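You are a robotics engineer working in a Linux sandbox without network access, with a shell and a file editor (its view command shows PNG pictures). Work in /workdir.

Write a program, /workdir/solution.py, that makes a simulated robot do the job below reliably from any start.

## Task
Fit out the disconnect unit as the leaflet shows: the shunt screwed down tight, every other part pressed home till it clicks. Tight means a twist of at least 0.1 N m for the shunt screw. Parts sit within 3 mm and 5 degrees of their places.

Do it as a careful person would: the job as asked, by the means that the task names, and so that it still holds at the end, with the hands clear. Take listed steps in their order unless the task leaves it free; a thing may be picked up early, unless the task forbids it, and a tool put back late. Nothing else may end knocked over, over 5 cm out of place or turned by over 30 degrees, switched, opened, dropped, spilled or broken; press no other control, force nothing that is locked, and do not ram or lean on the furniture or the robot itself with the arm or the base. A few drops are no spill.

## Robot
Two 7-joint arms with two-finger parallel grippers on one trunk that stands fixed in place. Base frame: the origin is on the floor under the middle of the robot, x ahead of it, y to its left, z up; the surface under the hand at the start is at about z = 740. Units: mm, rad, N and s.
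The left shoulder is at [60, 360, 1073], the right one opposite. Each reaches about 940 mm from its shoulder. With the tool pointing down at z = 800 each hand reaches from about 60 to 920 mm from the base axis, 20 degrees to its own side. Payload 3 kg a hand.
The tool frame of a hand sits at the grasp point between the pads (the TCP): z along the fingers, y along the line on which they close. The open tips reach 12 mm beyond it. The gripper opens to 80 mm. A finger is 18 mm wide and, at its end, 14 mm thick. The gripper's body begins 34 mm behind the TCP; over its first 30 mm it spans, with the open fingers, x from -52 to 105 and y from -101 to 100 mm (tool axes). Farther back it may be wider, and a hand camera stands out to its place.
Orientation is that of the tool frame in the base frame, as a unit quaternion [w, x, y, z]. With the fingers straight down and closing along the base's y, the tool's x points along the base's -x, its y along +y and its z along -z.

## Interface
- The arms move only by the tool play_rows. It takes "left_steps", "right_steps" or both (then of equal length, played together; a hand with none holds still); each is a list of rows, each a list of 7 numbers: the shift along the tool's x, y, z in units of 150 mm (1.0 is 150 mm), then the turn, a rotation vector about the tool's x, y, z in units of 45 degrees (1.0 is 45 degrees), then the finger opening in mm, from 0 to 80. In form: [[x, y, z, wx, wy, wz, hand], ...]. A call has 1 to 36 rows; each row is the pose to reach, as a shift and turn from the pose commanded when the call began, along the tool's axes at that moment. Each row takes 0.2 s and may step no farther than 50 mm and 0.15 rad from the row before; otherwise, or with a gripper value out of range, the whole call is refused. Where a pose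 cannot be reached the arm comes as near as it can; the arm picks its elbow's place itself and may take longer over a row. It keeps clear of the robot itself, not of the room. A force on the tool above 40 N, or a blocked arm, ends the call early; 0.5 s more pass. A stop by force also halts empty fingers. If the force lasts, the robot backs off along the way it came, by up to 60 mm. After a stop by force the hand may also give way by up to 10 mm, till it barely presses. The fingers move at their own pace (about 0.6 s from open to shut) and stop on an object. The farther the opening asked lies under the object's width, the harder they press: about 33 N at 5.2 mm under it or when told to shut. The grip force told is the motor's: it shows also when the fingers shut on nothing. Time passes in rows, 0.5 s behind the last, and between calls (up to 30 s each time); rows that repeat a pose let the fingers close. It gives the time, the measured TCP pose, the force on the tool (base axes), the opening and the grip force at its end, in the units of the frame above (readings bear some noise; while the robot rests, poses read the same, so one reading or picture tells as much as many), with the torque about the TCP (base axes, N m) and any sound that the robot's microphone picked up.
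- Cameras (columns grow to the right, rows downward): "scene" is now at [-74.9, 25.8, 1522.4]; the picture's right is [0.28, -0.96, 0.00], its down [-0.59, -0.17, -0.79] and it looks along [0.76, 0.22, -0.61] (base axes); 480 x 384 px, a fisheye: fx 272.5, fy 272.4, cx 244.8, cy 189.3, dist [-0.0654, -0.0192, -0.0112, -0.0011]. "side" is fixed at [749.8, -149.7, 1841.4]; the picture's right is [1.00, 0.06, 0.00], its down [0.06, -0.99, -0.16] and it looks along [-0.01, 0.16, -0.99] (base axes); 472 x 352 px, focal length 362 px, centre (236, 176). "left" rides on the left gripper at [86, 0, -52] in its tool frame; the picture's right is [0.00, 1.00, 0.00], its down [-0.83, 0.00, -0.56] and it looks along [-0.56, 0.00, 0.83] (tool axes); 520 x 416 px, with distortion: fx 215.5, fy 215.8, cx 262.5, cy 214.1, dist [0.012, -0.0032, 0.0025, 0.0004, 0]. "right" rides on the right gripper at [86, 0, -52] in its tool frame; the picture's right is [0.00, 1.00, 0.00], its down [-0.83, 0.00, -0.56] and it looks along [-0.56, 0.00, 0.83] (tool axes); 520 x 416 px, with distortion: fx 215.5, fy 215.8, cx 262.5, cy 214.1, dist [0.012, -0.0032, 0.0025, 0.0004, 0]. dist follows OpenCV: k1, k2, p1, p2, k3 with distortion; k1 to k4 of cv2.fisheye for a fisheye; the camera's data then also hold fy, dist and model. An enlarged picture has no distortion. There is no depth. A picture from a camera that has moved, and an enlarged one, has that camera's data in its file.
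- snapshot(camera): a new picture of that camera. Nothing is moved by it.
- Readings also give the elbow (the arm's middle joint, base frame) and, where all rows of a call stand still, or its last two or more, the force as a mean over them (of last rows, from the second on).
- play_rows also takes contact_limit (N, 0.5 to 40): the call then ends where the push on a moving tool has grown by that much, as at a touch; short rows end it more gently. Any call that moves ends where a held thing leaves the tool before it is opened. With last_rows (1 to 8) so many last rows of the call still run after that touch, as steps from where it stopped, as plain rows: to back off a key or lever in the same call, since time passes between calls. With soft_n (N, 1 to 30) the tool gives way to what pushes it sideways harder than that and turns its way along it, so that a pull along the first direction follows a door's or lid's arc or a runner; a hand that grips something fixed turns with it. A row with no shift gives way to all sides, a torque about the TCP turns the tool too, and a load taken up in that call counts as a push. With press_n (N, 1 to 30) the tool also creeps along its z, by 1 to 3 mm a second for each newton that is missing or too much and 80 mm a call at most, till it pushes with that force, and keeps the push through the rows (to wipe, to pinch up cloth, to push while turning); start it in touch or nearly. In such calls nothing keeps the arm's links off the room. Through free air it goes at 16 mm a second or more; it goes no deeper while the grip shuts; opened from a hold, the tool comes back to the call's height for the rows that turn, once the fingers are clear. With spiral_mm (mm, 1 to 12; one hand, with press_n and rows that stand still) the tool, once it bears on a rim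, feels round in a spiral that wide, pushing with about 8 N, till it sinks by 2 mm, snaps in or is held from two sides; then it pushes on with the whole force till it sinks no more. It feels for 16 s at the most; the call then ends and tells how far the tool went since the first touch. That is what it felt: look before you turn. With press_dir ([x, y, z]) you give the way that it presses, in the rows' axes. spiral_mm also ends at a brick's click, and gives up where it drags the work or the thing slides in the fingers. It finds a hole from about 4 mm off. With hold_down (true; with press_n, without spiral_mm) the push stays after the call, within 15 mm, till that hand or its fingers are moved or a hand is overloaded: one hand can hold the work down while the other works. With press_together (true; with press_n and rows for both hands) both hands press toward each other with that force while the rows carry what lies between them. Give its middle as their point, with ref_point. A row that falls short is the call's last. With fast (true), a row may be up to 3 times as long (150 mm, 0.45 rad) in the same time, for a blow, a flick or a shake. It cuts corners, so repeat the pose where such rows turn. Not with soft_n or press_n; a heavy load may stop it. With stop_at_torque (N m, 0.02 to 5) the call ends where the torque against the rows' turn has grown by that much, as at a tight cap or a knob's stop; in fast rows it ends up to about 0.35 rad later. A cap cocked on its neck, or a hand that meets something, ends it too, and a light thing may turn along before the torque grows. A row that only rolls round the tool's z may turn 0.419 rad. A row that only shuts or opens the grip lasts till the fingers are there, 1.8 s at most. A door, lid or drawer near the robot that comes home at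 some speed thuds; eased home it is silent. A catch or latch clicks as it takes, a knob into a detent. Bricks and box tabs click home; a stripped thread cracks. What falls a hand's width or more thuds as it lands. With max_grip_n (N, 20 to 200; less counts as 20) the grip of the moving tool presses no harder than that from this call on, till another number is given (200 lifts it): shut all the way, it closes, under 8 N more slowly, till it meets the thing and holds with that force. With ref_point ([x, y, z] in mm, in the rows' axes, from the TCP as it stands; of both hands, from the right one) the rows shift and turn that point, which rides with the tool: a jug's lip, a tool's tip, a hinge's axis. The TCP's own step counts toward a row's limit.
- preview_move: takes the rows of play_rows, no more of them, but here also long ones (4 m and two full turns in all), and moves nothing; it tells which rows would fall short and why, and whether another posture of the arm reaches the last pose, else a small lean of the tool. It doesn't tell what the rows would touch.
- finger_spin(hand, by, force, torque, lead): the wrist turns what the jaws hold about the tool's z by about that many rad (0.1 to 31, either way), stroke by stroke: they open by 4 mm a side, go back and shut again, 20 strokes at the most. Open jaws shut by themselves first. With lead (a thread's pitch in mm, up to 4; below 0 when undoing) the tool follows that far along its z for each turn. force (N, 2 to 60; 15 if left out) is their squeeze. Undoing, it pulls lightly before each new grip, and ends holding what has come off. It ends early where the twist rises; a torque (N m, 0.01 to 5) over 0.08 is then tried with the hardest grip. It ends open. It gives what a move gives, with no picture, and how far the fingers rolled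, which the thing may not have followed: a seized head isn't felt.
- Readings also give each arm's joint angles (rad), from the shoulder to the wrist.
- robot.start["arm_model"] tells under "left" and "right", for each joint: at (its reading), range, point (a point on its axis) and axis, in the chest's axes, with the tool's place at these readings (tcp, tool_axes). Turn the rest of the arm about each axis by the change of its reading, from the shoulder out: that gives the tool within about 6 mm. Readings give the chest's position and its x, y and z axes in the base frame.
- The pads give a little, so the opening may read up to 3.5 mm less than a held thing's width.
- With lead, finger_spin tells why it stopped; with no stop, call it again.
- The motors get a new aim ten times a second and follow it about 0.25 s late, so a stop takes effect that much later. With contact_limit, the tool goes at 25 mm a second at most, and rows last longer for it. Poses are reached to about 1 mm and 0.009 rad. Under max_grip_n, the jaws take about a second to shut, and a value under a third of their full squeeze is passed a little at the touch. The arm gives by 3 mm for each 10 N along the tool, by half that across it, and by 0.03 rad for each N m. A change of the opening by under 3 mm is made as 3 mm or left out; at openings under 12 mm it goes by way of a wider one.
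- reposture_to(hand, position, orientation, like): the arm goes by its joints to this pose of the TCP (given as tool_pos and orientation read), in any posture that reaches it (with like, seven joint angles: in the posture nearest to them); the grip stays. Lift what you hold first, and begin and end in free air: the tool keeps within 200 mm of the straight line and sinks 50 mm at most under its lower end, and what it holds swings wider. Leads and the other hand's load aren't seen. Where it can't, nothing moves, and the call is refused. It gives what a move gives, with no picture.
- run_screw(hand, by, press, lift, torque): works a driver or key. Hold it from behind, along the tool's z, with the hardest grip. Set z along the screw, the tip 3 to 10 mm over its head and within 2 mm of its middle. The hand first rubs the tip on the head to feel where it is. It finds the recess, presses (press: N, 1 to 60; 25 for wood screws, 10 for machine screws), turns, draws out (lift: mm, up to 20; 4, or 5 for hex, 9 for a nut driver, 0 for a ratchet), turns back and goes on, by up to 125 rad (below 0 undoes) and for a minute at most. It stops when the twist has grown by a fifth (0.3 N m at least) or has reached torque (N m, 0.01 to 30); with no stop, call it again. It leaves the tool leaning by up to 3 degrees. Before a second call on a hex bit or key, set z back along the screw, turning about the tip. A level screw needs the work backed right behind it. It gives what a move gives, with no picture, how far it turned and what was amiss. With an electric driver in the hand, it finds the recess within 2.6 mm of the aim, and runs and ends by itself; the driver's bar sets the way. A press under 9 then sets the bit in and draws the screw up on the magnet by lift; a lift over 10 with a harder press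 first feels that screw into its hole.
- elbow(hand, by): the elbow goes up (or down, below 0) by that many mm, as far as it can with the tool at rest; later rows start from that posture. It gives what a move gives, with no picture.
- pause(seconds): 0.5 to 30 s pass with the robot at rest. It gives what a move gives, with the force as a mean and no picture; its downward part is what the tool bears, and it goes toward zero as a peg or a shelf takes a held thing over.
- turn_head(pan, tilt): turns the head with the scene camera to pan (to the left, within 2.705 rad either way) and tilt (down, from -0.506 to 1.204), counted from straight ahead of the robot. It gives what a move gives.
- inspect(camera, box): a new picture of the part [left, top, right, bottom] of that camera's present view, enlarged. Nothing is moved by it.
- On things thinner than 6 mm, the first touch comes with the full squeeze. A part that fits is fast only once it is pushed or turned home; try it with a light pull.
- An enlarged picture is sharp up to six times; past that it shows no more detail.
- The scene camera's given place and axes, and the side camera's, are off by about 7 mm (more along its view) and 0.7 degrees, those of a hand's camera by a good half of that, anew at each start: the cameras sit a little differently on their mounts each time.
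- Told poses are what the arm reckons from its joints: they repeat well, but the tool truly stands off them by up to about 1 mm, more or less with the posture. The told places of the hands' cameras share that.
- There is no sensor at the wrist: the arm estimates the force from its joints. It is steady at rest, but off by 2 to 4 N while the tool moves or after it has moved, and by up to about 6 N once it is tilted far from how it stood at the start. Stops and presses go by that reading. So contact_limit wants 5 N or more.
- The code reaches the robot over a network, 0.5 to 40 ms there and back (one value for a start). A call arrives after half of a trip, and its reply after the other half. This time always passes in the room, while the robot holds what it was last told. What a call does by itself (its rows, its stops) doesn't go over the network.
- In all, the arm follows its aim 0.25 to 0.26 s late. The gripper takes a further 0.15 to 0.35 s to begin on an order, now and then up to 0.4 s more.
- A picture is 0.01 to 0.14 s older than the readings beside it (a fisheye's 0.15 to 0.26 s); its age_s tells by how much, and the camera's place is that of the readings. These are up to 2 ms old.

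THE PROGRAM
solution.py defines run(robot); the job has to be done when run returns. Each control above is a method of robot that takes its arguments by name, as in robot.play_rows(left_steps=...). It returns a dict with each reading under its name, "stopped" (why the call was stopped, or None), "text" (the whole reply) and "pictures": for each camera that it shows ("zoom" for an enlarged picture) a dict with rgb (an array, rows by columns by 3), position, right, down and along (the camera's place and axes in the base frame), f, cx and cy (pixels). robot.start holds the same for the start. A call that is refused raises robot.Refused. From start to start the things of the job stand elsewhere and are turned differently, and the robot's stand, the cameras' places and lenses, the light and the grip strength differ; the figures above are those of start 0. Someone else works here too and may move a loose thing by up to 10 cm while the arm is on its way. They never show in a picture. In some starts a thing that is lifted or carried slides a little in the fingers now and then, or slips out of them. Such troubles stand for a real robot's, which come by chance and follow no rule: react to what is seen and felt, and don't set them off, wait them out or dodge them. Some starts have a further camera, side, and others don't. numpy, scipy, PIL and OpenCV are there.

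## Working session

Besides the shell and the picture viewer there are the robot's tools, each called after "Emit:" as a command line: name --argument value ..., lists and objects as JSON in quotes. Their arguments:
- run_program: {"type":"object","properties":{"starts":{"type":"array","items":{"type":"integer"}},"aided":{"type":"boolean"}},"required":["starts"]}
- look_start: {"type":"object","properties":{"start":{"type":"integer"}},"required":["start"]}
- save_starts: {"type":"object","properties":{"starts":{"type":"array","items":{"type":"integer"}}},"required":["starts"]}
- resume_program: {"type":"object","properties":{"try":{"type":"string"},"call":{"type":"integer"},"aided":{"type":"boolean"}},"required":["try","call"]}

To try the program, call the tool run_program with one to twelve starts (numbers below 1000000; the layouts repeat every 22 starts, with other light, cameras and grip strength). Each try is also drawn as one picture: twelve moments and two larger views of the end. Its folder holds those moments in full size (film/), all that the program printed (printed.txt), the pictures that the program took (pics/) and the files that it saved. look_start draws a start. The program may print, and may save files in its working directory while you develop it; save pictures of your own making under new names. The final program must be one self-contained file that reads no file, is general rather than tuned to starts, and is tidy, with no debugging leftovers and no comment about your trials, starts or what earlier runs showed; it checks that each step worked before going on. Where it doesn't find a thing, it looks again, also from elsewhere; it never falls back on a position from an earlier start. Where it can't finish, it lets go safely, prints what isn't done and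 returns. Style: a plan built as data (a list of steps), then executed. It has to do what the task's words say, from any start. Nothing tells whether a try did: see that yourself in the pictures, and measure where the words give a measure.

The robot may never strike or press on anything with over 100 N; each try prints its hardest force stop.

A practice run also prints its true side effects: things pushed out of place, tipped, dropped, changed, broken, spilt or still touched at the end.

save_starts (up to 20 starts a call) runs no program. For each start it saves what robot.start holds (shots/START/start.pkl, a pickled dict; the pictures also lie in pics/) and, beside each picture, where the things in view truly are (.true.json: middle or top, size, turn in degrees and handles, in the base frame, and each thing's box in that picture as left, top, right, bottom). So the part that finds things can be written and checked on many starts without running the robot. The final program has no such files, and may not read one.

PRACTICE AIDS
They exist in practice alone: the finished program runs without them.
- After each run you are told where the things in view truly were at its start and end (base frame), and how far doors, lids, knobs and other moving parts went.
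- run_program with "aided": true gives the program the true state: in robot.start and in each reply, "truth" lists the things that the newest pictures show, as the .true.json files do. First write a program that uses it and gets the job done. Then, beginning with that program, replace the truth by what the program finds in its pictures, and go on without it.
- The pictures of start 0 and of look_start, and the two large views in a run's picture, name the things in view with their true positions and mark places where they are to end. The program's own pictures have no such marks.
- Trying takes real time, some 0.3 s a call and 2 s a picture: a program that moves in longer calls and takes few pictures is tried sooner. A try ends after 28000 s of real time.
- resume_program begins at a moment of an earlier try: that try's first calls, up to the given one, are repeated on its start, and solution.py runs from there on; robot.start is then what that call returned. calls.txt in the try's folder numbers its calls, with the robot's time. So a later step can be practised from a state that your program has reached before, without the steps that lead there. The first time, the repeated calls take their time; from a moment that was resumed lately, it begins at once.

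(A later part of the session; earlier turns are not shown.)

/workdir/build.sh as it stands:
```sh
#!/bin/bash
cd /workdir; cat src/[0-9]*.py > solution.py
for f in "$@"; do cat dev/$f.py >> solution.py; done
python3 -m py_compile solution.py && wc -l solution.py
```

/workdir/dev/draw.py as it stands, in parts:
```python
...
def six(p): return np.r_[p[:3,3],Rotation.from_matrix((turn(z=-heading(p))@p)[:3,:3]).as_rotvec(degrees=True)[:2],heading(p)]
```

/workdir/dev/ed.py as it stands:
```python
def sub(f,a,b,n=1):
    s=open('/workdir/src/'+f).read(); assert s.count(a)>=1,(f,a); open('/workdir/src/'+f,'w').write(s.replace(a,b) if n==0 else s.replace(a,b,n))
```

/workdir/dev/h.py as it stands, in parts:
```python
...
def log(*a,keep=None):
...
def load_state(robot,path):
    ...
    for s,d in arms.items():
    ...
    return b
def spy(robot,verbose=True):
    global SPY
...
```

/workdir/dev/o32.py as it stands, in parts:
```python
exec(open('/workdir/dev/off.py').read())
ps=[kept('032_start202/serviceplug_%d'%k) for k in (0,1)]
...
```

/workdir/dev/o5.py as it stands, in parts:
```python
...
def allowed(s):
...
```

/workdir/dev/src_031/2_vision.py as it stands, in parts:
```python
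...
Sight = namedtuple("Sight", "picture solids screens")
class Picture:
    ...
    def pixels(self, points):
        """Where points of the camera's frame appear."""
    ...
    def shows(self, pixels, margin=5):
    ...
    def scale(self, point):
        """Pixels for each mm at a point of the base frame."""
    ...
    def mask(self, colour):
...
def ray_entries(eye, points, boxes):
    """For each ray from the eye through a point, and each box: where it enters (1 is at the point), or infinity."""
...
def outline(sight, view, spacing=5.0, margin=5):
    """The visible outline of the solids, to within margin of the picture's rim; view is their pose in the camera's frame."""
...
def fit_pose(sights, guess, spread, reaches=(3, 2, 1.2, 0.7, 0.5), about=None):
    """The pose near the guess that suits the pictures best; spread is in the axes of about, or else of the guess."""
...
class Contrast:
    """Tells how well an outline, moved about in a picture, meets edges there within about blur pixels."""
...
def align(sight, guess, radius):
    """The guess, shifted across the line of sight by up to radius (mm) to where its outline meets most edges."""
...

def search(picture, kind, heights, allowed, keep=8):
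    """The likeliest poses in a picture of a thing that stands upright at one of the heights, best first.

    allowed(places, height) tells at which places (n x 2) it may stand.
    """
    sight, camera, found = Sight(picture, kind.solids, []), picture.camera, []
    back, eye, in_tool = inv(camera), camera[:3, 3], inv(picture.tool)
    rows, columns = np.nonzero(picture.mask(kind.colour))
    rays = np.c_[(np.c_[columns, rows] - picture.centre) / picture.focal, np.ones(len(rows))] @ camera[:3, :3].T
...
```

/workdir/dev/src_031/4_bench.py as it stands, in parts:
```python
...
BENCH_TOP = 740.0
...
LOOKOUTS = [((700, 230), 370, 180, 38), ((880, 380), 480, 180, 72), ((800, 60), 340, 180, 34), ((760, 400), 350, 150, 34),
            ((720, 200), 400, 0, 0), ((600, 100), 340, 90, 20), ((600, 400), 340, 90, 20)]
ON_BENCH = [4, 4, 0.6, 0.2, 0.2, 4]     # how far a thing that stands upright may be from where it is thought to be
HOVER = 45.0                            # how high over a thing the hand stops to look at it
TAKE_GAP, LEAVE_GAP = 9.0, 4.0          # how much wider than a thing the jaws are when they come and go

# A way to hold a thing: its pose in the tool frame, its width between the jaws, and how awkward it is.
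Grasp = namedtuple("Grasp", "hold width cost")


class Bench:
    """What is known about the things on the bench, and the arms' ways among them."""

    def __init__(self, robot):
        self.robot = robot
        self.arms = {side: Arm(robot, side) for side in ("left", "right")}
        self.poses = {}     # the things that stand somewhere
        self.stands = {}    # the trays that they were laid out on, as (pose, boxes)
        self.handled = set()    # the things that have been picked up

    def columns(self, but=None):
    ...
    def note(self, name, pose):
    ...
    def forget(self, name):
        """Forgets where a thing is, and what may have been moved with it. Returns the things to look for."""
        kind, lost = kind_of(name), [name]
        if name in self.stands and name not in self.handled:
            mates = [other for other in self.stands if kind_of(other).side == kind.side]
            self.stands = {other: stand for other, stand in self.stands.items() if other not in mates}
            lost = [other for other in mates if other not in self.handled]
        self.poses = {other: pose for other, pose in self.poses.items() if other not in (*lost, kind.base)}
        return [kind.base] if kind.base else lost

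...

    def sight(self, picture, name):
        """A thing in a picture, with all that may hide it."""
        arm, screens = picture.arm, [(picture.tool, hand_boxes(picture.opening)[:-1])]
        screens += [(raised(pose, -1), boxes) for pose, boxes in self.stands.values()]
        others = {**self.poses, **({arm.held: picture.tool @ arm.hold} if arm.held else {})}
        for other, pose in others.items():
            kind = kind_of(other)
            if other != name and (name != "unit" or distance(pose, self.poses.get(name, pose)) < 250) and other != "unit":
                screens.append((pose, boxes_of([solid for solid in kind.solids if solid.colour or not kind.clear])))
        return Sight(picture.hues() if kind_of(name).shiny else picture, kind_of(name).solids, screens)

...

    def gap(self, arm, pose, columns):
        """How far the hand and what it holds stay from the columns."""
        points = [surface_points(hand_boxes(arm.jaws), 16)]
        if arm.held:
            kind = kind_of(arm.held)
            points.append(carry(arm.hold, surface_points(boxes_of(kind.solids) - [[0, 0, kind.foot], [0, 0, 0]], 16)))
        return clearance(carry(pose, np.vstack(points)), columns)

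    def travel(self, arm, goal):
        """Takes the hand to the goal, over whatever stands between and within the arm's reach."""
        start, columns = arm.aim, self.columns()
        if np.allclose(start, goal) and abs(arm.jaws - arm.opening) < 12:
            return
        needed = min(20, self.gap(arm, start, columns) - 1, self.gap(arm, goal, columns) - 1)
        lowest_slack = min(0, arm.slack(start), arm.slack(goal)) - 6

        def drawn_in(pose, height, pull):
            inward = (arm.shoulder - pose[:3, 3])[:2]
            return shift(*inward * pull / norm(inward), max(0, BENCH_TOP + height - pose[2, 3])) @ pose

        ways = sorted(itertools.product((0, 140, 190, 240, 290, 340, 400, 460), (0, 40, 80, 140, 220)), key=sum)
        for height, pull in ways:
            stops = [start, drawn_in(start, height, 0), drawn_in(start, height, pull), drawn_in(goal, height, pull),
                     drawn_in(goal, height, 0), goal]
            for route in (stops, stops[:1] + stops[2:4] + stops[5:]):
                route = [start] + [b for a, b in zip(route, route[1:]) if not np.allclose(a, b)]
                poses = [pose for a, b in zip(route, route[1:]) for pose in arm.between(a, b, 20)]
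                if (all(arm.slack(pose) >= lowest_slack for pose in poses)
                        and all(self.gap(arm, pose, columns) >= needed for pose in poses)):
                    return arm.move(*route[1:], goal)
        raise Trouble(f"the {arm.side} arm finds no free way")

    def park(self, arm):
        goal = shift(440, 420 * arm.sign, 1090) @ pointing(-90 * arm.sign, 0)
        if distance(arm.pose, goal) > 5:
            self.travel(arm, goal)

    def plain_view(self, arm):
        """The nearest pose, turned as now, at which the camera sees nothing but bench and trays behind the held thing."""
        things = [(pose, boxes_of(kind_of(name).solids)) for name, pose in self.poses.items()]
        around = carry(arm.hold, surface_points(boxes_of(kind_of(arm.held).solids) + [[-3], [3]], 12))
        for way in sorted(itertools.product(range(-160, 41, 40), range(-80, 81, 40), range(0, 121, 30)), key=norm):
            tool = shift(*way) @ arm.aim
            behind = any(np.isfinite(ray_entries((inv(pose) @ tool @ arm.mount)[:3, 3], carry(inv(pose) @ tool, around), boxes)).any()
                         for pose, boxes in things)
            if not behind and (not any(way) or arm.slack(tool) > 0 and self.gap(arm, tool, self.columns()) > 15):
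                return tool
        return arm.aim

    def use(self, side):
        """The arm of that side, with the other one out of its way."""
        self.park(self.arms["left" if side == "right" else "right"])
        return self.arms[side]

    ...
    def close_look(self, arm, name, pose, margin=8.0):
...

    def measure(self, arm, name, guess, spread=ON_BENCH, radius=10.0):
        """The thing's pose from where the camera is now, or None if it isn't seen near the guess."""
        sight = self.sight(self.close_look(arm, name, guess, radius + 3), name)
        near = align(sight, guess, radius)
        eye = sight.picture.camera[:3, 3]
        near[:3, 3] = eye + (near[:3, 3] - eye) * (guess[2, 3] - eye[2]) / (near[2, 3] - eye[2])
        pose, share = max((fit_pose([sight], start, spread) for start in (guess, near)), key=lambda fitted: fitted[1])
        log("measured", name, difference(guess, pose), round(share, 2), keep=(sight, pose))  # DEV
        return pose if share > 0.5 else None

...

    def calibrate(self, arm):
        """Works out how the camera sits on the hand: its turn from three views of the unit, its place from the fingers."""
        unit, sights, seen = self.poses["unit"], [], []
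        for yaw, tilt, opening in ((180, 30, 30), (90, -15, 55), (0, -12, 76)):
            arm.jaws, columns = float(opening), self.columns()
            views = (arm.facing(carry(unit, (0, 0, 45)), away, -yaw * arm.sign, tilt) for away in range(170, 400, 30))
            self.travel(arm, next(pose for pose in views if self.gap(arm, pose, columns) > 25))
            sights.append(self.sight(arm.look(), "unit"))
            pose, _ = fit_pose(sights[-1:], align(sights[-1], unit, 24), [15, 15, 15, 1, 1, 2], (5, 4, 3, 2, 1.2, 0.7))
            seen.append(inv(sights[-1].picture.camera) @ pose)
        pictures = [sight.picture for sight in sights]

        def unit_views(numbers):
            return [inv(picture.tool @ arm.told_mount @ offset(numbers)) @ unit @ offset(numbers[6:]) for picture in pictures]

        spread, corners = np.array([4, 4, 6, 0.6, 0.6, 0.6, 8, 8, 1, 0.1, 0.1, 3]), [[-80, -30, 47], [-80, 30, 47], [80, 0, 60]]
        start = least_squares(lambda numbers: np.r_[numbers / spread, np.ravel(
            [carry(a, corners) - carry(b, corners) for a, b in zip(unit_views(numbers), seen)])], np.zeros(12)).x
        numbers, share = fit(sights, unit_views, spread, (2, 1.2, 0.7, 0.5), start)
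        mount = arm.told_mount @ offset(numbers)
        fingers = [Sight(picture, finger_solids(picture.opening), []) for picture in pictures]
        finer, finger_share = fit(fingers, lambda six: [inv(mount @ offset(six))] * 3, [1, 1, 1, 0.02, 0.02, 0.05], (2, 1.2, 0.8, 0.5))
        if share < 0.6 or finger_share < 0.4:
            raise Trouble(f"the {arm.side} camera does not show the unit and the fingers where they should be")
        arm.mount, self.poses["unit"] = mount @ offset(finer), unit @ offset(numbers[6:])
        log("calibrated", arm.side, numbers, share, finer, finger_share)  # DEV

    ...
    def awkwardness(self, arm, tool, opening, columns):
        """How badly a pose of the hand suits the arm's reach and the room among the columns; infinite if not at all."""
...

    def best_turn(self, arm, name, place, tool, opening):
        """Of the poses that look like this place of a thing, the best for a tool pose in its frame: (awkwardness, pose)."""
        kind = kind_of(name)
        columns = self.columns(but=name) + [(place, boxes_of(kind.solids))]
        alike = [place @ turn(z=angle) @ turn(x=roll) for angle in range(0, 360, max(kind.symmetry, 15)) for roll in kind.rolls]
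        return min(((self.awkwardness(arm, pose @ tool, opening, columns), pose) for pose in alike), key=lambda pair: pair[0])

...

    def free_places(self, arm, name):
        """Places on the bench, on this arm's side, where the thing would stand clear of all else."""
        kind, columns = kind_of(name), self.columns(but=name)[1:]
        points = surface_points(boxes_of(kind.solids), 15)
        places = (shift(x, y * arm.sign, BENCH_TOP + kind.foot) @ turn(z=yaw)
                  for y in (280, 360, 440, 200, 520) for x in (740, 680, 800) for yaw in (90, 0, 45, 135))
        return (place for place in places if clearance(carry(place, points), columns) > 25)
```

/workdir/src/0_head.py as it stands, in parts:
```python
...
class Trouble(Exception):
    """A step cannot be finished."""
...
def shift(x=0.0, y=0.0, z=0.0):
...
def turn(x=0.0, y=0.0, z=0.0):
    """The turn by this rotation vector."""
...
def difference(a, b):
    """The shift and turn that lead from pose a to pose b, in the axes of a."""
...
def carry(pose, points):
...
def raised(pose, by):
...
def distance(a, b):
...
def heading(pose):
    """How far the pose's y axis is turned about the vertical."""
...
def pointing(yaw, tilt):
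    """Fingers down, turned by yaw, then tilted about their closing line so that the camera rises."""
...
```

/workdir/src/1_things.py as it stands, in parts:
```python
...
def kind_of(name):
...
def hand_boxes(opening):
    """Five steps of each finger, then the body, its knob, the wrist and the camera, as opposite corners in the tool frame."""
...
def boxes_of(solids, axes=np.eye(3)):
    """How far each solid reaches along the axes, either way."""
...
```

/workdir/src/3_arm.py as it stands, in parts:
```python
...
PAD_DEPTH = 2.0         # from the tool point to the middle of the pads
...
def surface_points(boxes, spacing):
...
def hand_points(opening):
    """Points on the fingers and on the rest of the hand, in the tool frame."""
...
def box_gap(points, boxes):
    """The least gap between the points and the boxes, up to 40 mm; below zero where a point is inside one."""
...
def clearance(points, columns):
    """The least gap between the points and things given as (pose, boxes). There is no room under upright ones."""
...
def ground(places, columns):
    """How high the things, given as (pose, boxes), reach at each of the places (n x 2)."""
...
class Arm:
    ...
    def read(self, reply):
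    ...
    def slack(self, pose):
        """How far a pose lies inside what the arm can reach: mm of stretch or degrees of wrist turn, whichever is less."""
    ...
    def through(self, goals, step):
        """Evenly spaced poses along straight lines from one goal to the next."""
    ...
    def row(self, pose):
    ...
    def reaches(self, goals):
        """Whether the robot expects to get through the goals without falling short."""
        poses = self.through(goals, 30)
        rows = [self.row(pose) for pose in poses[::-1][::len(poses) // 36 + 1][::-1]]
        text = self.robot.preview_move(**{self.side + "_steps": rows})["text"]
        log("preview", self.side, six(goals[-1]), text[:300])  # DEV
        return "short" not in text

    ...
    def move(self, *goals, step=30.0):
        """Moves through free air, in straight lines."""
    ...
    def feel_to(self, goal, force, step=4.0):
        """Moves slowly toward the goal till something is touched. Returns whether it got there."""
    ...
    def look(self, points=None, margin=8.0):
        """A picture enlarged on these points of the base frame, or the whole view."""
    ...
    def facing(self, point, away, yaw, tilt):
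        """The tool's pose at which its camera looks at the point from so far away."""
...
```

```bash
cd /workdir && cat > dev/t7.py <<'EOF'
def run(robot):
    robot=spy(robot,False); b=load_state(robot,'/workdir/runs/031_start202/state_1.pkl')
    L,R=b.arms['left'],b.arms['right']
    b.park(L); b.park(R)
    A=shift(660,0,950)@pointing(-90,-90)
    B=shift(660,0,965)@pointing(180,0)
    L.jaws=27.;R.jaws=20.
    for arm,g in ((L,[A]),(L,[shift(660,0,950)@pointing(-90,-150)]),(L,[shift(1160,0,950)@pointing(-90,0)])):
        r=robot.preview_move(left_steps=[arm.row(p) for p in arm.through(g,60)][:36]); print({k:v for k,v in r.items() if k not in('pictures',)})
    L.move(A)
    B=shift(660,0,965)@pointing(90,0)
    r=robot.preview_move(right_steps=[R.row(p) for p in R.through([raised(B,120),B],60)][:36]); print(r['text'])
    R.move(raised(B,120)); R.move(raised(B,30)); print(R.feel_to(B,12),R.reply['text'])
    robot.snapshot(camera='scene')
    R.move(raised(B,120))
EOF
./build.sh draw h snap t7
```

```text
1575 solution.py
```

Emit:
resume_program --try "031_start202" --call 54

```text
start 202: the program ran to its end; ended at 83 s after 11 calls; force stops 0; side effects: none; picture: runs/033_start202/film.png
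truly, at the start (base frame, mm): copper shunt middle [887.0, -227.0, 750.0], turned -101.0 degrees; shunt screw middle [767.0, -332.0, 762.0], turned -86.0 degrees; shunt screw middle [769.0, -362.0, 762.0], turned -86.0 degrees; cartridge fuse middle [763.0, -270.0, 771.0], turned -86.0 degrees; precharge resistor middle [688.0, 152.0, 761.0], turned -94.0 degrees; precharge relay middle [701.0, 337.0, 765.0], turned -94.0 degrees; heater relay middle [698.0, 287.0, 765.0], turned -94.0 degrees; large blade fuse middle [694.0, 240.0, 763.0], turned -94.0 degrees; large blade fuse middle [692.0, 206.0, 763.0], turned -94.0 degrees; clear cover middle [851.0, 300.0, 776.0], turned -88.0 degrees; service plug middle [772.0, -408.0, 771.0], turned -86.0 degrees; relay holder middle [694.0, 240.0, 749.0], turned -94.0 degrees
truly, at the end (base frame, mm): copper shunt middle [887.0, -227.0, 750.0], turned -101.0 degrees; cartridge fuse middle [763.0, -270.0, 771.0], turned -86.0 degrees; precharge resistor middle [688.0, 152.0, 761.0], turned -94.0 degrees; precharge relay middle [701.0, 337.0, 765.0], turned -94.0 degrees; heater relay middle [698.0, 287.0, 765.0], turned -94.0 degrees; large blade fuse middle [694.0, 240.0, 763.0], turned -94.0 degrees; large blade fuse middle [692.0, 206.0, 763.0], turned -94.0 degrees; clear cover middle [851.0, 300.0, 776.0], turned -88.0 degrees; service plug middle [772.0, -408.0, 771.0], turned -86.0 degrees; relay holder middle [694.0, 240.0, 749.0], turned -94.0 degrees; fuse holder middle [767.0, -332.0, 755.0], turned -86.0 degrees; electric cross screwdriver middle [912.0, -335.0, 899.0], turned -91.0 degrees; way bar (green end pushed in: it drives in; red: o middle [907.0, -335.0, 848.0], slid to 5.0 (shut -5.0, open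 5.0); leaflet middle [1082.0, 49.0, 873.0], turned -99.0 degrees; electric cross screwdriver shaft middle [912.0, -335.0, 795.0], turned to -0.0 degrees (shut 0.0, open 360.0)
truly, parts that move: way bar (green end pushed in: it drives in; red: o slides from -5 (shut) to 5 (open) mm: 5 at the start, 5 to 5 on the way, 5 at the end; electric cross screwdriver shaft turns from 0 (shut) to 360 (open) degrees: -0 at the start, -0 to -0 on the way, -0 at the end
{'stopped': None, 'text': 'every row is in reach', 'every row is in reach': ''}
{'stopped': None, 'text': 'every row is in reach', 'every row is in reach': ''}
{'stopped': None, 'text': 'left hand would fall short: row 9, 10, 11, 12, 13, 14, 15 (row 9: the arm is stretched; short by 45.0 mm and 0.0 rad; no clear posture reaches the last pose from here)', 'left hand would fall short': 'row 9, 10, 11, 12, 13, 14, 15 (row 9: the arm is stretched; short by 45.0 mm and 0.0 rad; no clear posture reaches the last pose from here)'}
every row is in reach
True time_s: 81.0
left_tool_pos: [660.3, 1.1, 948.2]
left_orientation: [0.501, 0.499, 0.501, -0.499]
left_wrist_force: [4.6, -0.7, -9.8]
left_ft_torque: [-0.21, 0.08, -0.67]
left_opening: 27.0
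left_grip_force: 0.2
left_joint angles: [0.717, 0.757, -0.532, 1.806, 2.035, 1.646, -2.416]
left_elbow: [290.1, 214.9, 1253.9]
right_tool_pos: [660.8, 0.8, 969.2]
right_orientation: [0.002, -0.706, 0.708, 0.003]
right_wrist_force: [-1.5, -0.6, 7.7]
right_ft_torque: [-0.13, 0.06, 0.1]
right_opening: 20.1
right_grip_force: 0.1
right_joint angles: [0.559, 0.562, -0.023, 1.532, 0.021, 1.044, -1.038]
right_elbow: [263.1, -234.9, 1295.9]
right joints allow a turn about the tool's z of: [3.316, -2.793]
chest position: [-0.2, -0.0, 1073.3]
chest axes: [[1.0, 0.0, 0.0], [0.0, 1.0, 0.0], [0.0, 0.0, 1.0]]
head pan, tilt: [0.147, 0.639]
```

```bash
cd /workdir && cat > /tmp/e2.py <<'EOF'
import sys; sys.path.insert(0,'/workdir/dev')
from ed import sub
sub('3_arm.py','''return "short" not in text''','''return "every row is in reach" in text''')

# ---- search
f='2_vision.py'
s=open('/workdir/src/'+f).read()
a=s.index('def search(')
s=s[:a]+'''def search(picture, kind, lies, allowed, keep=8):
    """The likeliest poses of a thing in a picture, best first.

    lies are pairs of the height of a surface and the thing's pose on it, but for its place and heading.
    allowed(places, height) tells at which places (n x 2) there is such a surface.
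    """
    camera, contrast, found = picture.camera, None, []
    back, eye, in_tool = inv(camera), camera[:3, 3], inv(picture.tool)
    rows, columns = np.nonzero(picture.mask(kind.colour))
    rays = np.c_[(np.c_[columns, rows] - picture.centre) / picture.focal, np.ones(len(rows))] @ camera[:3, :3].T
    behind_hand = ray_entries(carry(in_tool, eye), carry(in_tool, eye + rays), hand_boxes(picture.opening)[:-1])
    rays = rays[(rays[:, 2] < -0.3) & np.isinf(behind_hand).all(1)]
    radius = max(norm(solid.corners - kind.spot, axis=1).max() for solid in kind.solids if solid.colour)
    for height, lie in lies:
        level = height + carry(lie, kind.spot)[2]
        seeds = np.unique(np.rint((eye + rays * (level - eye[2]) / rays[:, 2:])[:, :2] / 2) @ (1, 1j))
        seeds = 2 * np.c_[seeds.real, seeds.imag]
        seeds = seeds[allowed(seeds, height)]
        tiles = np.unique(seeds // 50 @ (1, 1j), return_inverse=True)[1]
        surface = (shift(z=height - 1), np.array([[[0, -2000, -100], [2000, 2000, 0]]]))
        for tile in np.flatnonzero(np.bincount(tiles) > 3):
            places = np.c_[seeds[tiles == tile], np.full((tiles == tile).sum(), level)]
            middle = places.mean(0)
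            contrast = contrast or Contrast(picture, max(1.0, 1.3 * picture.scale(middle)))
            moves = picture.pixels(carry(back, places)) - picture.pixels(carry(back, middle))
            for yaw in np.arange(0, kind.symmetry if abs(lie[2, 2]) > 0.99 else 360, min(10, np.degrees(3.5 / radius))):
                about_spot = turn(z=yaw) @ shift(*-carry(lie, kind.spot)) @ lie
                line = outline(Sight(picture, kind.solids, [surface]), back @ shift(*middle) @ about_spot, 3, -999)
                rates = contrast.rate(line, moves)
                found.append((rates.max(), shift(*places[rates.argmax()]) @ about_spot))
    best = []
    for rate, pose in sorted(found, key=lambda entry: -entry[0]):
        if len(best) < keep and rate > 0.2 and all(distance(pose, other) > 8 or turned(kind, pose, other) > 25 for other in best):
            best.append(pose)
    return best


def turned(kind, a, b):
    """The angle between two poses of a thing, as far as it shows."""
    return min(norm(difference(a, b @ turn(z=angle))[3:]) for angle in range(0, 360, max(kind.symmetry, 15)))


def tumbles(kind):
    """The thing's poses on a surface at height zero: on each face, edge and corner that it may come to rest on."""
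    corners = np.vstack([solid.corners for solid in kind.solids])
    attitudes = [turn(x=tip) @ turn(z=spin) for tip in (range(0, 181, 45) if kind.pinches else (0,))
                 for spin in (range(0, kind.symmetry, 45) if tip % 180 else (0,))]
    return [raised(attitude, -carry(attitude, corners)[:, 2].min()) for attitude in attitudes]

'''
open('/workdir/src/'+f,'w').write(s)

# ---- grasps get their own file
open('/workdir/src/3b_grasps.py','w').write('''
# ---------------------------------------------------------------- grasps

TAKE_GAP, LEAVE_GAP = 9.0, 4.0      # how much wider than a thing the jaws are when they come and go
# A way to hold a thing: its pose in the tool frame, its width between the jaws, and how awkward it is.
Grasp = namedtuple("Grasp", "hold width cost")


def hold_at(grip, flip, tilt, higher=0.0, back=0.0):
    return inv(shift(*grip.point) @ shift(z=higher) @ pointing(grip.yaw + flip, tilt) @ shift(z=-PAD_DEPTH - back))


def flips(kind):
    return (0, 180) if kind.symmetry > 180 else (0,)


def by_cost(grasps):
    return sorted((grasp for grasp in grasps if grasp.cost < np.inf), key=lambda grasp: grasp.cost)


@functools.cache
def grasps_of(name):
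    """The ways to hold a thing from above, the easiest first."""
    kind = kind_of(name)
    return by_cost(Grasp(hold_at(grip, flip, tilt, higher), grip.width, min(2 * rank, 5) + abs(tilt) / 9 + higher / 2)
                   for rank, grip in enumerate(kind.grips) for flip in flips(kind)
                   for tilt in range(-75, 76, 3) for higher in (0, 2, 4))


@functools.cache
def pinches_of(name):
    """The ways to hold a thing from the side or from below, the easiest first."""
    kind, boxes = kind_of(name), boxes_of(kind_of(name).solids)

    def fits(pinch):
        fingers, body = (box_gap(carry(inv(pinch.hold), points), boxes) for points in hand_points(pinch.width + TAKE_GAP))
        return fingers > 1 and body > 6

    return by_cost(filter(fits, (Grasp(hold_at(grip, flip, tilt, back=back), grip.width, abs(abs(tilt) - 95) / 15 + back / 2)
                                 for grip in kind.pinches for flip in flips(kind)
                                 for tilt in range(-180, 180, 10) for back in (0, 2, 4, 6))))


def likenesses(kind):
    """The turns after which a thing looks the same."""
    return [turn(z=angle) @ turn(x=roll) for angle in range(0, 360, max(kind.symmetry, 15)) for roll in kind.rolls]


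def choose(name, grasps, *surcharges):
    """The cheapest of the grasps once the surcharges are added, or None. The first surcharge also picks the thing's likeness."""
    best, least, turns = None, np.inf, likenesses(kind_of(name))
    for grasp in itertools.takewhile(lambda grasp: grasp.cost < least, grasps):
        twins = [grasp._replace(hold=grasp.hold @ inv(alike)) for alike in turns]
        more, twin = min(((surcharges[0](twin), twin) for twin in twins), key=lambda pair: pair[0])
        cost = grasp.cost + more
        for surcharge in surcharges[1:]:
            cost += surcharge(twin) if cost < least else 0
        if cost < least:
            best, least = twin._replace(cost=cost), cost
    return best


def cost_of(grasp):
    return grasp.cost if grasp else np.inf


def crowding(first, second):
    """How tight it is for two hands to hold a thing by these grasps, and for each to come and go; infinite if they can't."""
    cost = 0.0
    for back, (fixed, moving) in itertools.product((0, 20, 50), ((first, second), (second, first))):
        into, boxes = fixed.hold @ inv(moving.hold) @ shift(z=-back), hand_boxes(fixed.width)
        for points, least in zip(hand_points(moving.width + TAKE_GAP), (2.5, 6)):
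            gap = box_gap(carry(into, points), boxes)
            if gap < least:
                return np.inf
            cost = max(cost, least + 3 - gap)
    return cost
''')
import os; os.rename('/workdir/src/3_arm.py','/workdir/src/3a_arm.py')

f='4_bench.py'
sub(f,'''TAKE_GAP, LEAVE_GAP = 9.0, 4.0          # how much wider than a thing the jaws are when they come and go

# A way to hold a thing: its pose in the tool frame, its width between the jaws, and how awkward it is.
Grasp = namedtuple("Grasp", "hold width cost")
''','')
sub(f,'''HOVER = 45.0 ''','''TUMBLED = [8, 8, 6, 12, 12, 12]         # the same for one that has fallen
HOVER = 45.0 ''')
sub(f,'''        self.handled = set()    # the things that have been picked up
''','''        self.handled = {}   # the things that have been picked up, and where each was last known to be
        self.fallen = set()     # those that have been found lying somewhere
''')
sub(f,'''        kind, lost = kind_of(name), [name]
''','''        kind, lost = kind_of(name), [name]
        if name in self.handled:
            self.handled[name] = self.poses[name]
''')
sub(f,'''    def sight(self, picture, name):
        """A thing in a picture, with all that may hide it."""
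        arm, screens = picture.arm, [(picture.tool, hand_boxes(picture.opening)[:-1])]
''','''    def other(self, arm):
        return self.arms["left" if arm.side == "right" else "right"]

    def sight(self, picture, name):
        """A thing in a picture, with all that may hide it."""
        arm, screens = picture.arm, [(picture.tool, hand_boxes(picture.opening)[:-1])]
        screens += [(self.other(arm).pose, hand_boxes(self.other(arm).opening))]
''')
s=open('/workdir/src/'+f).read()
a=s.index('    def gap('); b=s.index('    def park(')
s=s[:a]+'''    def gap(self, arm, pose, columns):
        """How far the hand and what it holds stay from the columns."""
        points = [surface_points(hand_boxes(arm.jaws), 16)]
        if arm.held:
            points.append(carry(arm.hold, surface_points(boxes_of(kind_of(arm.held).solids), 16)))
        return clearance(carry(pose, np.vstack(points)), columns)

    def route(self, arm, goal):
        """Stops on a way to the goal that leads over whatever stands between, clear of the other hand and within reach."""
        start, other = arm.aim, self.other(arm)
        columns = self.columns() + [(other.pose, hand_boxes(other.jaws))]
        if other.held:
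            columns.append((other.pose @ other.hold, boxes_of(kind_of(other.held).solids)))
        needed = min(20, self.gap(arm, start, columns) - 1, self.gap(arm, goal, columns) - 1)
        lowest_slack = min(0, arm.slack(start), arm.slack(goal)) - 6

        def drawn_in(pose, height, pull):
            inward = (arm.shoulder - pose[:3, 3])[:2]
            return shift(*inward * pull / norm(inward), max(0, BENCH_TOP + height - pose[2, 3])) @ pose

        ways = sorted(itertools.product((0, 140, 190, 240, 290, 340, 400, 460), (0, 40, 80, 140, 220)), key=sum)
        for height, pull in ways:
            stops = [start, drawn_in(start, height, 0), drawn_in(start, height, pull), drawn_in(goal, height, pull),
                     drawn_in(goal, height, 0), goal]
            for route in (stops, stops[:1] + stops[2:4] + stops[5:]):
                route = [b for a, b in zip(route, route[1:]) if not np.allclose(a, b)] + [goal]
                poses = arm.through(route, 20)
                if (all(arm.slack(pose) >= lowest_slack for pose in poses)
                        and all(self.gap(arm, pose, columns) >= needed for pose in poses)):
                    return route
        raise Trouble(f"the {arm.side} arm finds no free way")

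    def travel(self, arm, goal):
        if not np.allclose(arm.aim, goal) or abs(arm.jaws - arm.opening) > 12:
            arm.move(*self.route(arm, goal))

'''+s[b:]
s=s.replace('''            if not behind and (not any(way) or arm.slack(tool) > 0 and self.gap(arm, tool, self.columns()) > 15):''','''            if not behind and (not any(way) or tool[0, 3] > 640 and arm.slack(tool) > 0 and self.gap(arm, tool, self.columns()) > 15):''')
s=s.replace('''        self.park(self.arms["left" if side == "right" else "right"])
''','''        self.park(self.other(self.arms[side]))
''')
a=s.index('    def measure('); b=s.index('    def calibrate(')
s=s[:a]+'''    def measure(self, arm, name, guess, radius=10.0):
        """The thing's pose from where the camera is now, or None if it isn't seen near the guess."""
        sight = self.sight(self.close_look(arm, name, guess, radius + 3), name)
        near = align(sight, guess, radius)
        eye, spot = sight.picture.camera[:3, 3], kind_of(name).spot
        near[:3, 3] = eye + (near[:3, 3] - eye) * (guess[2, 3] - eye[2]) / (near[2, 3] - eye[2])
        spread = [4, 4, 1, 2, 2, 4] if name in self.fallen else ON_BENCH
        fits = (fit_pose([sight], start, spread, about=shift(*carry(start, spot))) for start in (guess, near))
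        pose, share = max(fits, key=lambda fitted: fitted[1])
        log("measured", name, difference(guess, pose), round(share, 2), keep=(sight, pose))  # DEV
        return pose if share > 0.5 else None

    def look_again(self, arm, name):
        """Measures a thing anew from where the camera is, or else looks for it elsewhere. Returns whether it was there."""
        seen = self.measure(arm, name, self.poses[name])
        if seen is None:
            self.find(arm, self.forget(name))
        else:
            self.note(name, seen)
        return seen is not None

    def spot(self, arm, picture, name):
        """Looks all over a picture for a thing that stands as it was laid out."""
        kind = kind_of(name)
        taken = [(pose, boxes_of(kind_of(other).solids)) for other, pose in self.poses.items()]
        sunk = -min(boxes_of(kind.stand)[:, 1, 2]) if kind.stand else 0

        def free(places, height):
            return on_bench(places) & (ground(places, taken) < height + sunk + 3)

        best, least = None, 0.68
        for guess in search(picture, kind, [(BENCH_TOP + kind.rest - sunk, shift(z=sunk))], free):
            screens = [(raised(guess, -1), boxes_of(kind.stand))] if kind.stand else []
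            sight = self.sight(self.close_look(arm, name, guess, 14), name)._replace(screens=screens)
            back = inv(sight.picture.camera)
            for angle in range(0, kind.symmetry, 90):
                pose, share = fit_pose([sight], guess @ turn(z=angle), [5, 5, 2, 0.3, 0.3, 6], (4, 3, 2, 1.2, 0.8))
                share *= len(outline(sight, back @ pose).points) / max(len(outline(sight, back @ pose, margin=-999).points), 1)
                log('spot', name, six(pose)[[0, 1, 2, 5]], round(share, 2))  # DEV
                if share > least and all(distance(pose, other) > 14 for other, _ in taken):
                    best, least = pose, share
            if least > 0.85:
                break
        if best is not None:
            self.note(name, shift(*best[:2, 3], BENCH_TOP + kind.rest) @ turn(z=heading(best) % kind.symmetry - kind.symmetry))

    def vantages(self, arm, point, away):
        """Poses from which the camera looks at a point, each from another side."""
        columns = self.columns()
        for yaw in (180, 60, 120, 0, 210):
            views = (arm.facing(point, far, -yaw * arm.sign, tilt) for far in (away, away + 60) for tilt in (20, 5, 35, 50, 65))
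            yield from itertools.islice((view for view in views if arm.slack(view) > 5 and self.gap(arm, view, columns) > 25), 1)

    def lying(self, picture, name, around=None, keep=8):
        """The likeliest poses of a thing that may lie anyhow on the bench or on other things, in all or around a point."""
        kind, columns = kind_of(name), self.columns()

        def borne(places, height):
            near = on_bench(places) if around is None else norm(places - around[:2], axis=1) < 25
            return near & (abs(ground(places, columns) - height + 3) < 9)

        return search(picture, kind, list(itertools.product(BENCH_TOP + np.arange(0, 73, 18), tumbles(kind))), borne, keep)

    def fit_lying(self, name, sights, guesses):
        """The pose near one of the guesses that suits the pictures best, and the share of the outlines that is seen so."""
        kind = kind_of(name)
        fits = [fit_pose(sights, guess, TUMBLED, (6, 4, 3, 2, 1.2, 0.8, 0.5), about=shift(*carry(guess, kind.spot)))
                for guess in guesses]
        return max(fits, key=lambda fitted: fitted[1], default=(None, 0.0))

    def spot_fallen(self, arm, picture, name):
        """Looks all over a picture for a thing that has fallen, then at the likeliest places from close by and two sides."""
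        kind, leads = kind_of(name), []
        for guess in self.lying(picture, name, keep=40):
            if len(leads) < 6 and all(norm(carry(guess, kind.spot) - carry(other, kind.spot)) > 25 for other, _ in leads):
                sight = self.sight(self.close_look(arm, name, guess, 20), name)
                leads.append(self.fit_lying(name, [sight], [guess] + self.lying(sight.picture, name, carry(guess, kind.spot))))
                log("lead", name, six(leads[-1][0]), round(leads[-1][1], 2), keep=(sight, leads[-1][0]))  # DEV
        for guess, share in sorted(leads, key=lambda lead: -lead[1])[:3]:
            if share > 0.5:
                sights, guesses, point = [], [guess], carry(guess, kind.spot)
                for view in itertools.islice(self.vantages(arm, point, 150 + 150 * kind.bulky), 2):
                    self.travel(arm, view)
                    sights.append(self.sight(self.close_look(arm, name, guess, 25), name))
                    guesses += self.lying(sights[-1].picture, name, point)
                pose, share = self.fit_lying(name, sights, guesses)
                for sight in sights: log("fallen", name, six(pose), round(share, 2), keep=(sight, pose))  # DEV
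                if share > 0.65:
                    self.fallen.add(name)
                    return self.note(name, pose)

    def find(self, arm, names):
        """Looks for the things from one lookout after another; for one that has been handled, first where it last was."""
        arm.jaws = arm.jaws if arm.held else 80.0
        views = [(view, self.handled[name][:3, 3]) for name in names if name in self.handled
                 for view in itertools.islice(self.vantages(arm, [*self.handled[name][:2, 3], BENCH_TOP], 280), 2)]
        views += [(arm.facing((x, y * arm.sign, BENCH_TOP), away, -yaw * arm.sign, tilt), None) for (x, y), away, yaw, tilt in LOOKOUTS]
        for view, point in views:
            names = [name for name in names if name not in self.poses]
            if names:
                self.travel(arm, view)
                picture = arm.look() if point is None else arm.look([*point[:2], BENCH_TOP], 160)
                for name in names:
                    (self.spot_fallen if name in self.handled else self.spot)(arm, picture, name)

    def locate(self, name):
        """Where the thing is; both hands look for it if that isn't known."""
        kind = kind_of(name)
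        if name not in self.poses and kind.base and name not in self.handled:
            self.note(name, raised(self.locate(kind.base), kind.rest))
        for side in sorted(self.arms, key=lambda side: side != kind.side):
            if name not in self.poses:
                self.find(self.use(side), [name])
        if name not in self.poses:
            raise Trouble(f"the {name} is not to be found")
        return self.poses[name]

'''+s[b:]
a=s.index('    def best_turn('); b=s.index('    def free_places(')
s=s[:a]+'''    def taking(self, arm, name, pose, gap=TAKE_GAP):
        """A surcharge on grasps: how awkward it is for the arm to hold the thing so at this pose."""
        columns = self.columns(but=name) + [(pose, boxes_of(kind_of(name).solids))]
        return lambda grasp: self.awkwardness(arm, pose @ inv(grasp.hold), grasp.width + gap, columns)

    def leaving(self, arm, name, place):
        """A surcharge on grasps: how awkward it is for the arm to leave the thing at this place, turned as suits it best."""
        there = self.taking(arm, name, place, LEAVE_GAP)
        return lambda grasp: cost_of(choose(name, [grasp._replace(cost=0)], there))

'''+s[b:]
s=s.replace('''

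class Bench:''','''

def on_bench(places):
    return (abs(places - (780, 0)) < (225, 640)).all(1)


class Bench:''')
open('/workdir/src/'+f,'w').write(s)
EOF
python3 /tmp/e2.py; sed -n 1,22p src/4_bench.py
```

```text
# ---------------------------------------------------------------- the bench

BENCH_TOP = 740.0
# Where a hand's camera looks for things: the point (y counts to the hand's own side), its distance, yaw and tilt.
LOOKOUTS = [((700, 230), 370, 180, 38), ((880, 380), 480, 180, 72), ((800, 60), 340, 180, 34), ((760, 400), 350, 150, 34),
            ((720, 200), 400, 0, 0), ((600, 100), 340, 90, 20), ((600, 400), 340, 90, 20)]
ON_BENCH = [4, 4, 0.6, 0.2, 0.2, 4]     # how far a thing that stands upright may be from where it is thought to be
TUMBLED = [8, 8, 6, 12, 12, 12]         # the same for one that has fallen
HOVER = 45.0                            # how high over a thing the hand stops to look at it


def on_bench(places):
    return (abs(places - (780, 0)) < (225, 640)).all(1)


class Bench:
    """What is known about the things on the bench, and the arms' ways among them."""

    def __init__(self, robot):
        self.robot = robot
        self.arms = {side: Arm(robot, side) for side in ("left", "right")}
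        self.poses = {}     # the things that stand somewhere
```

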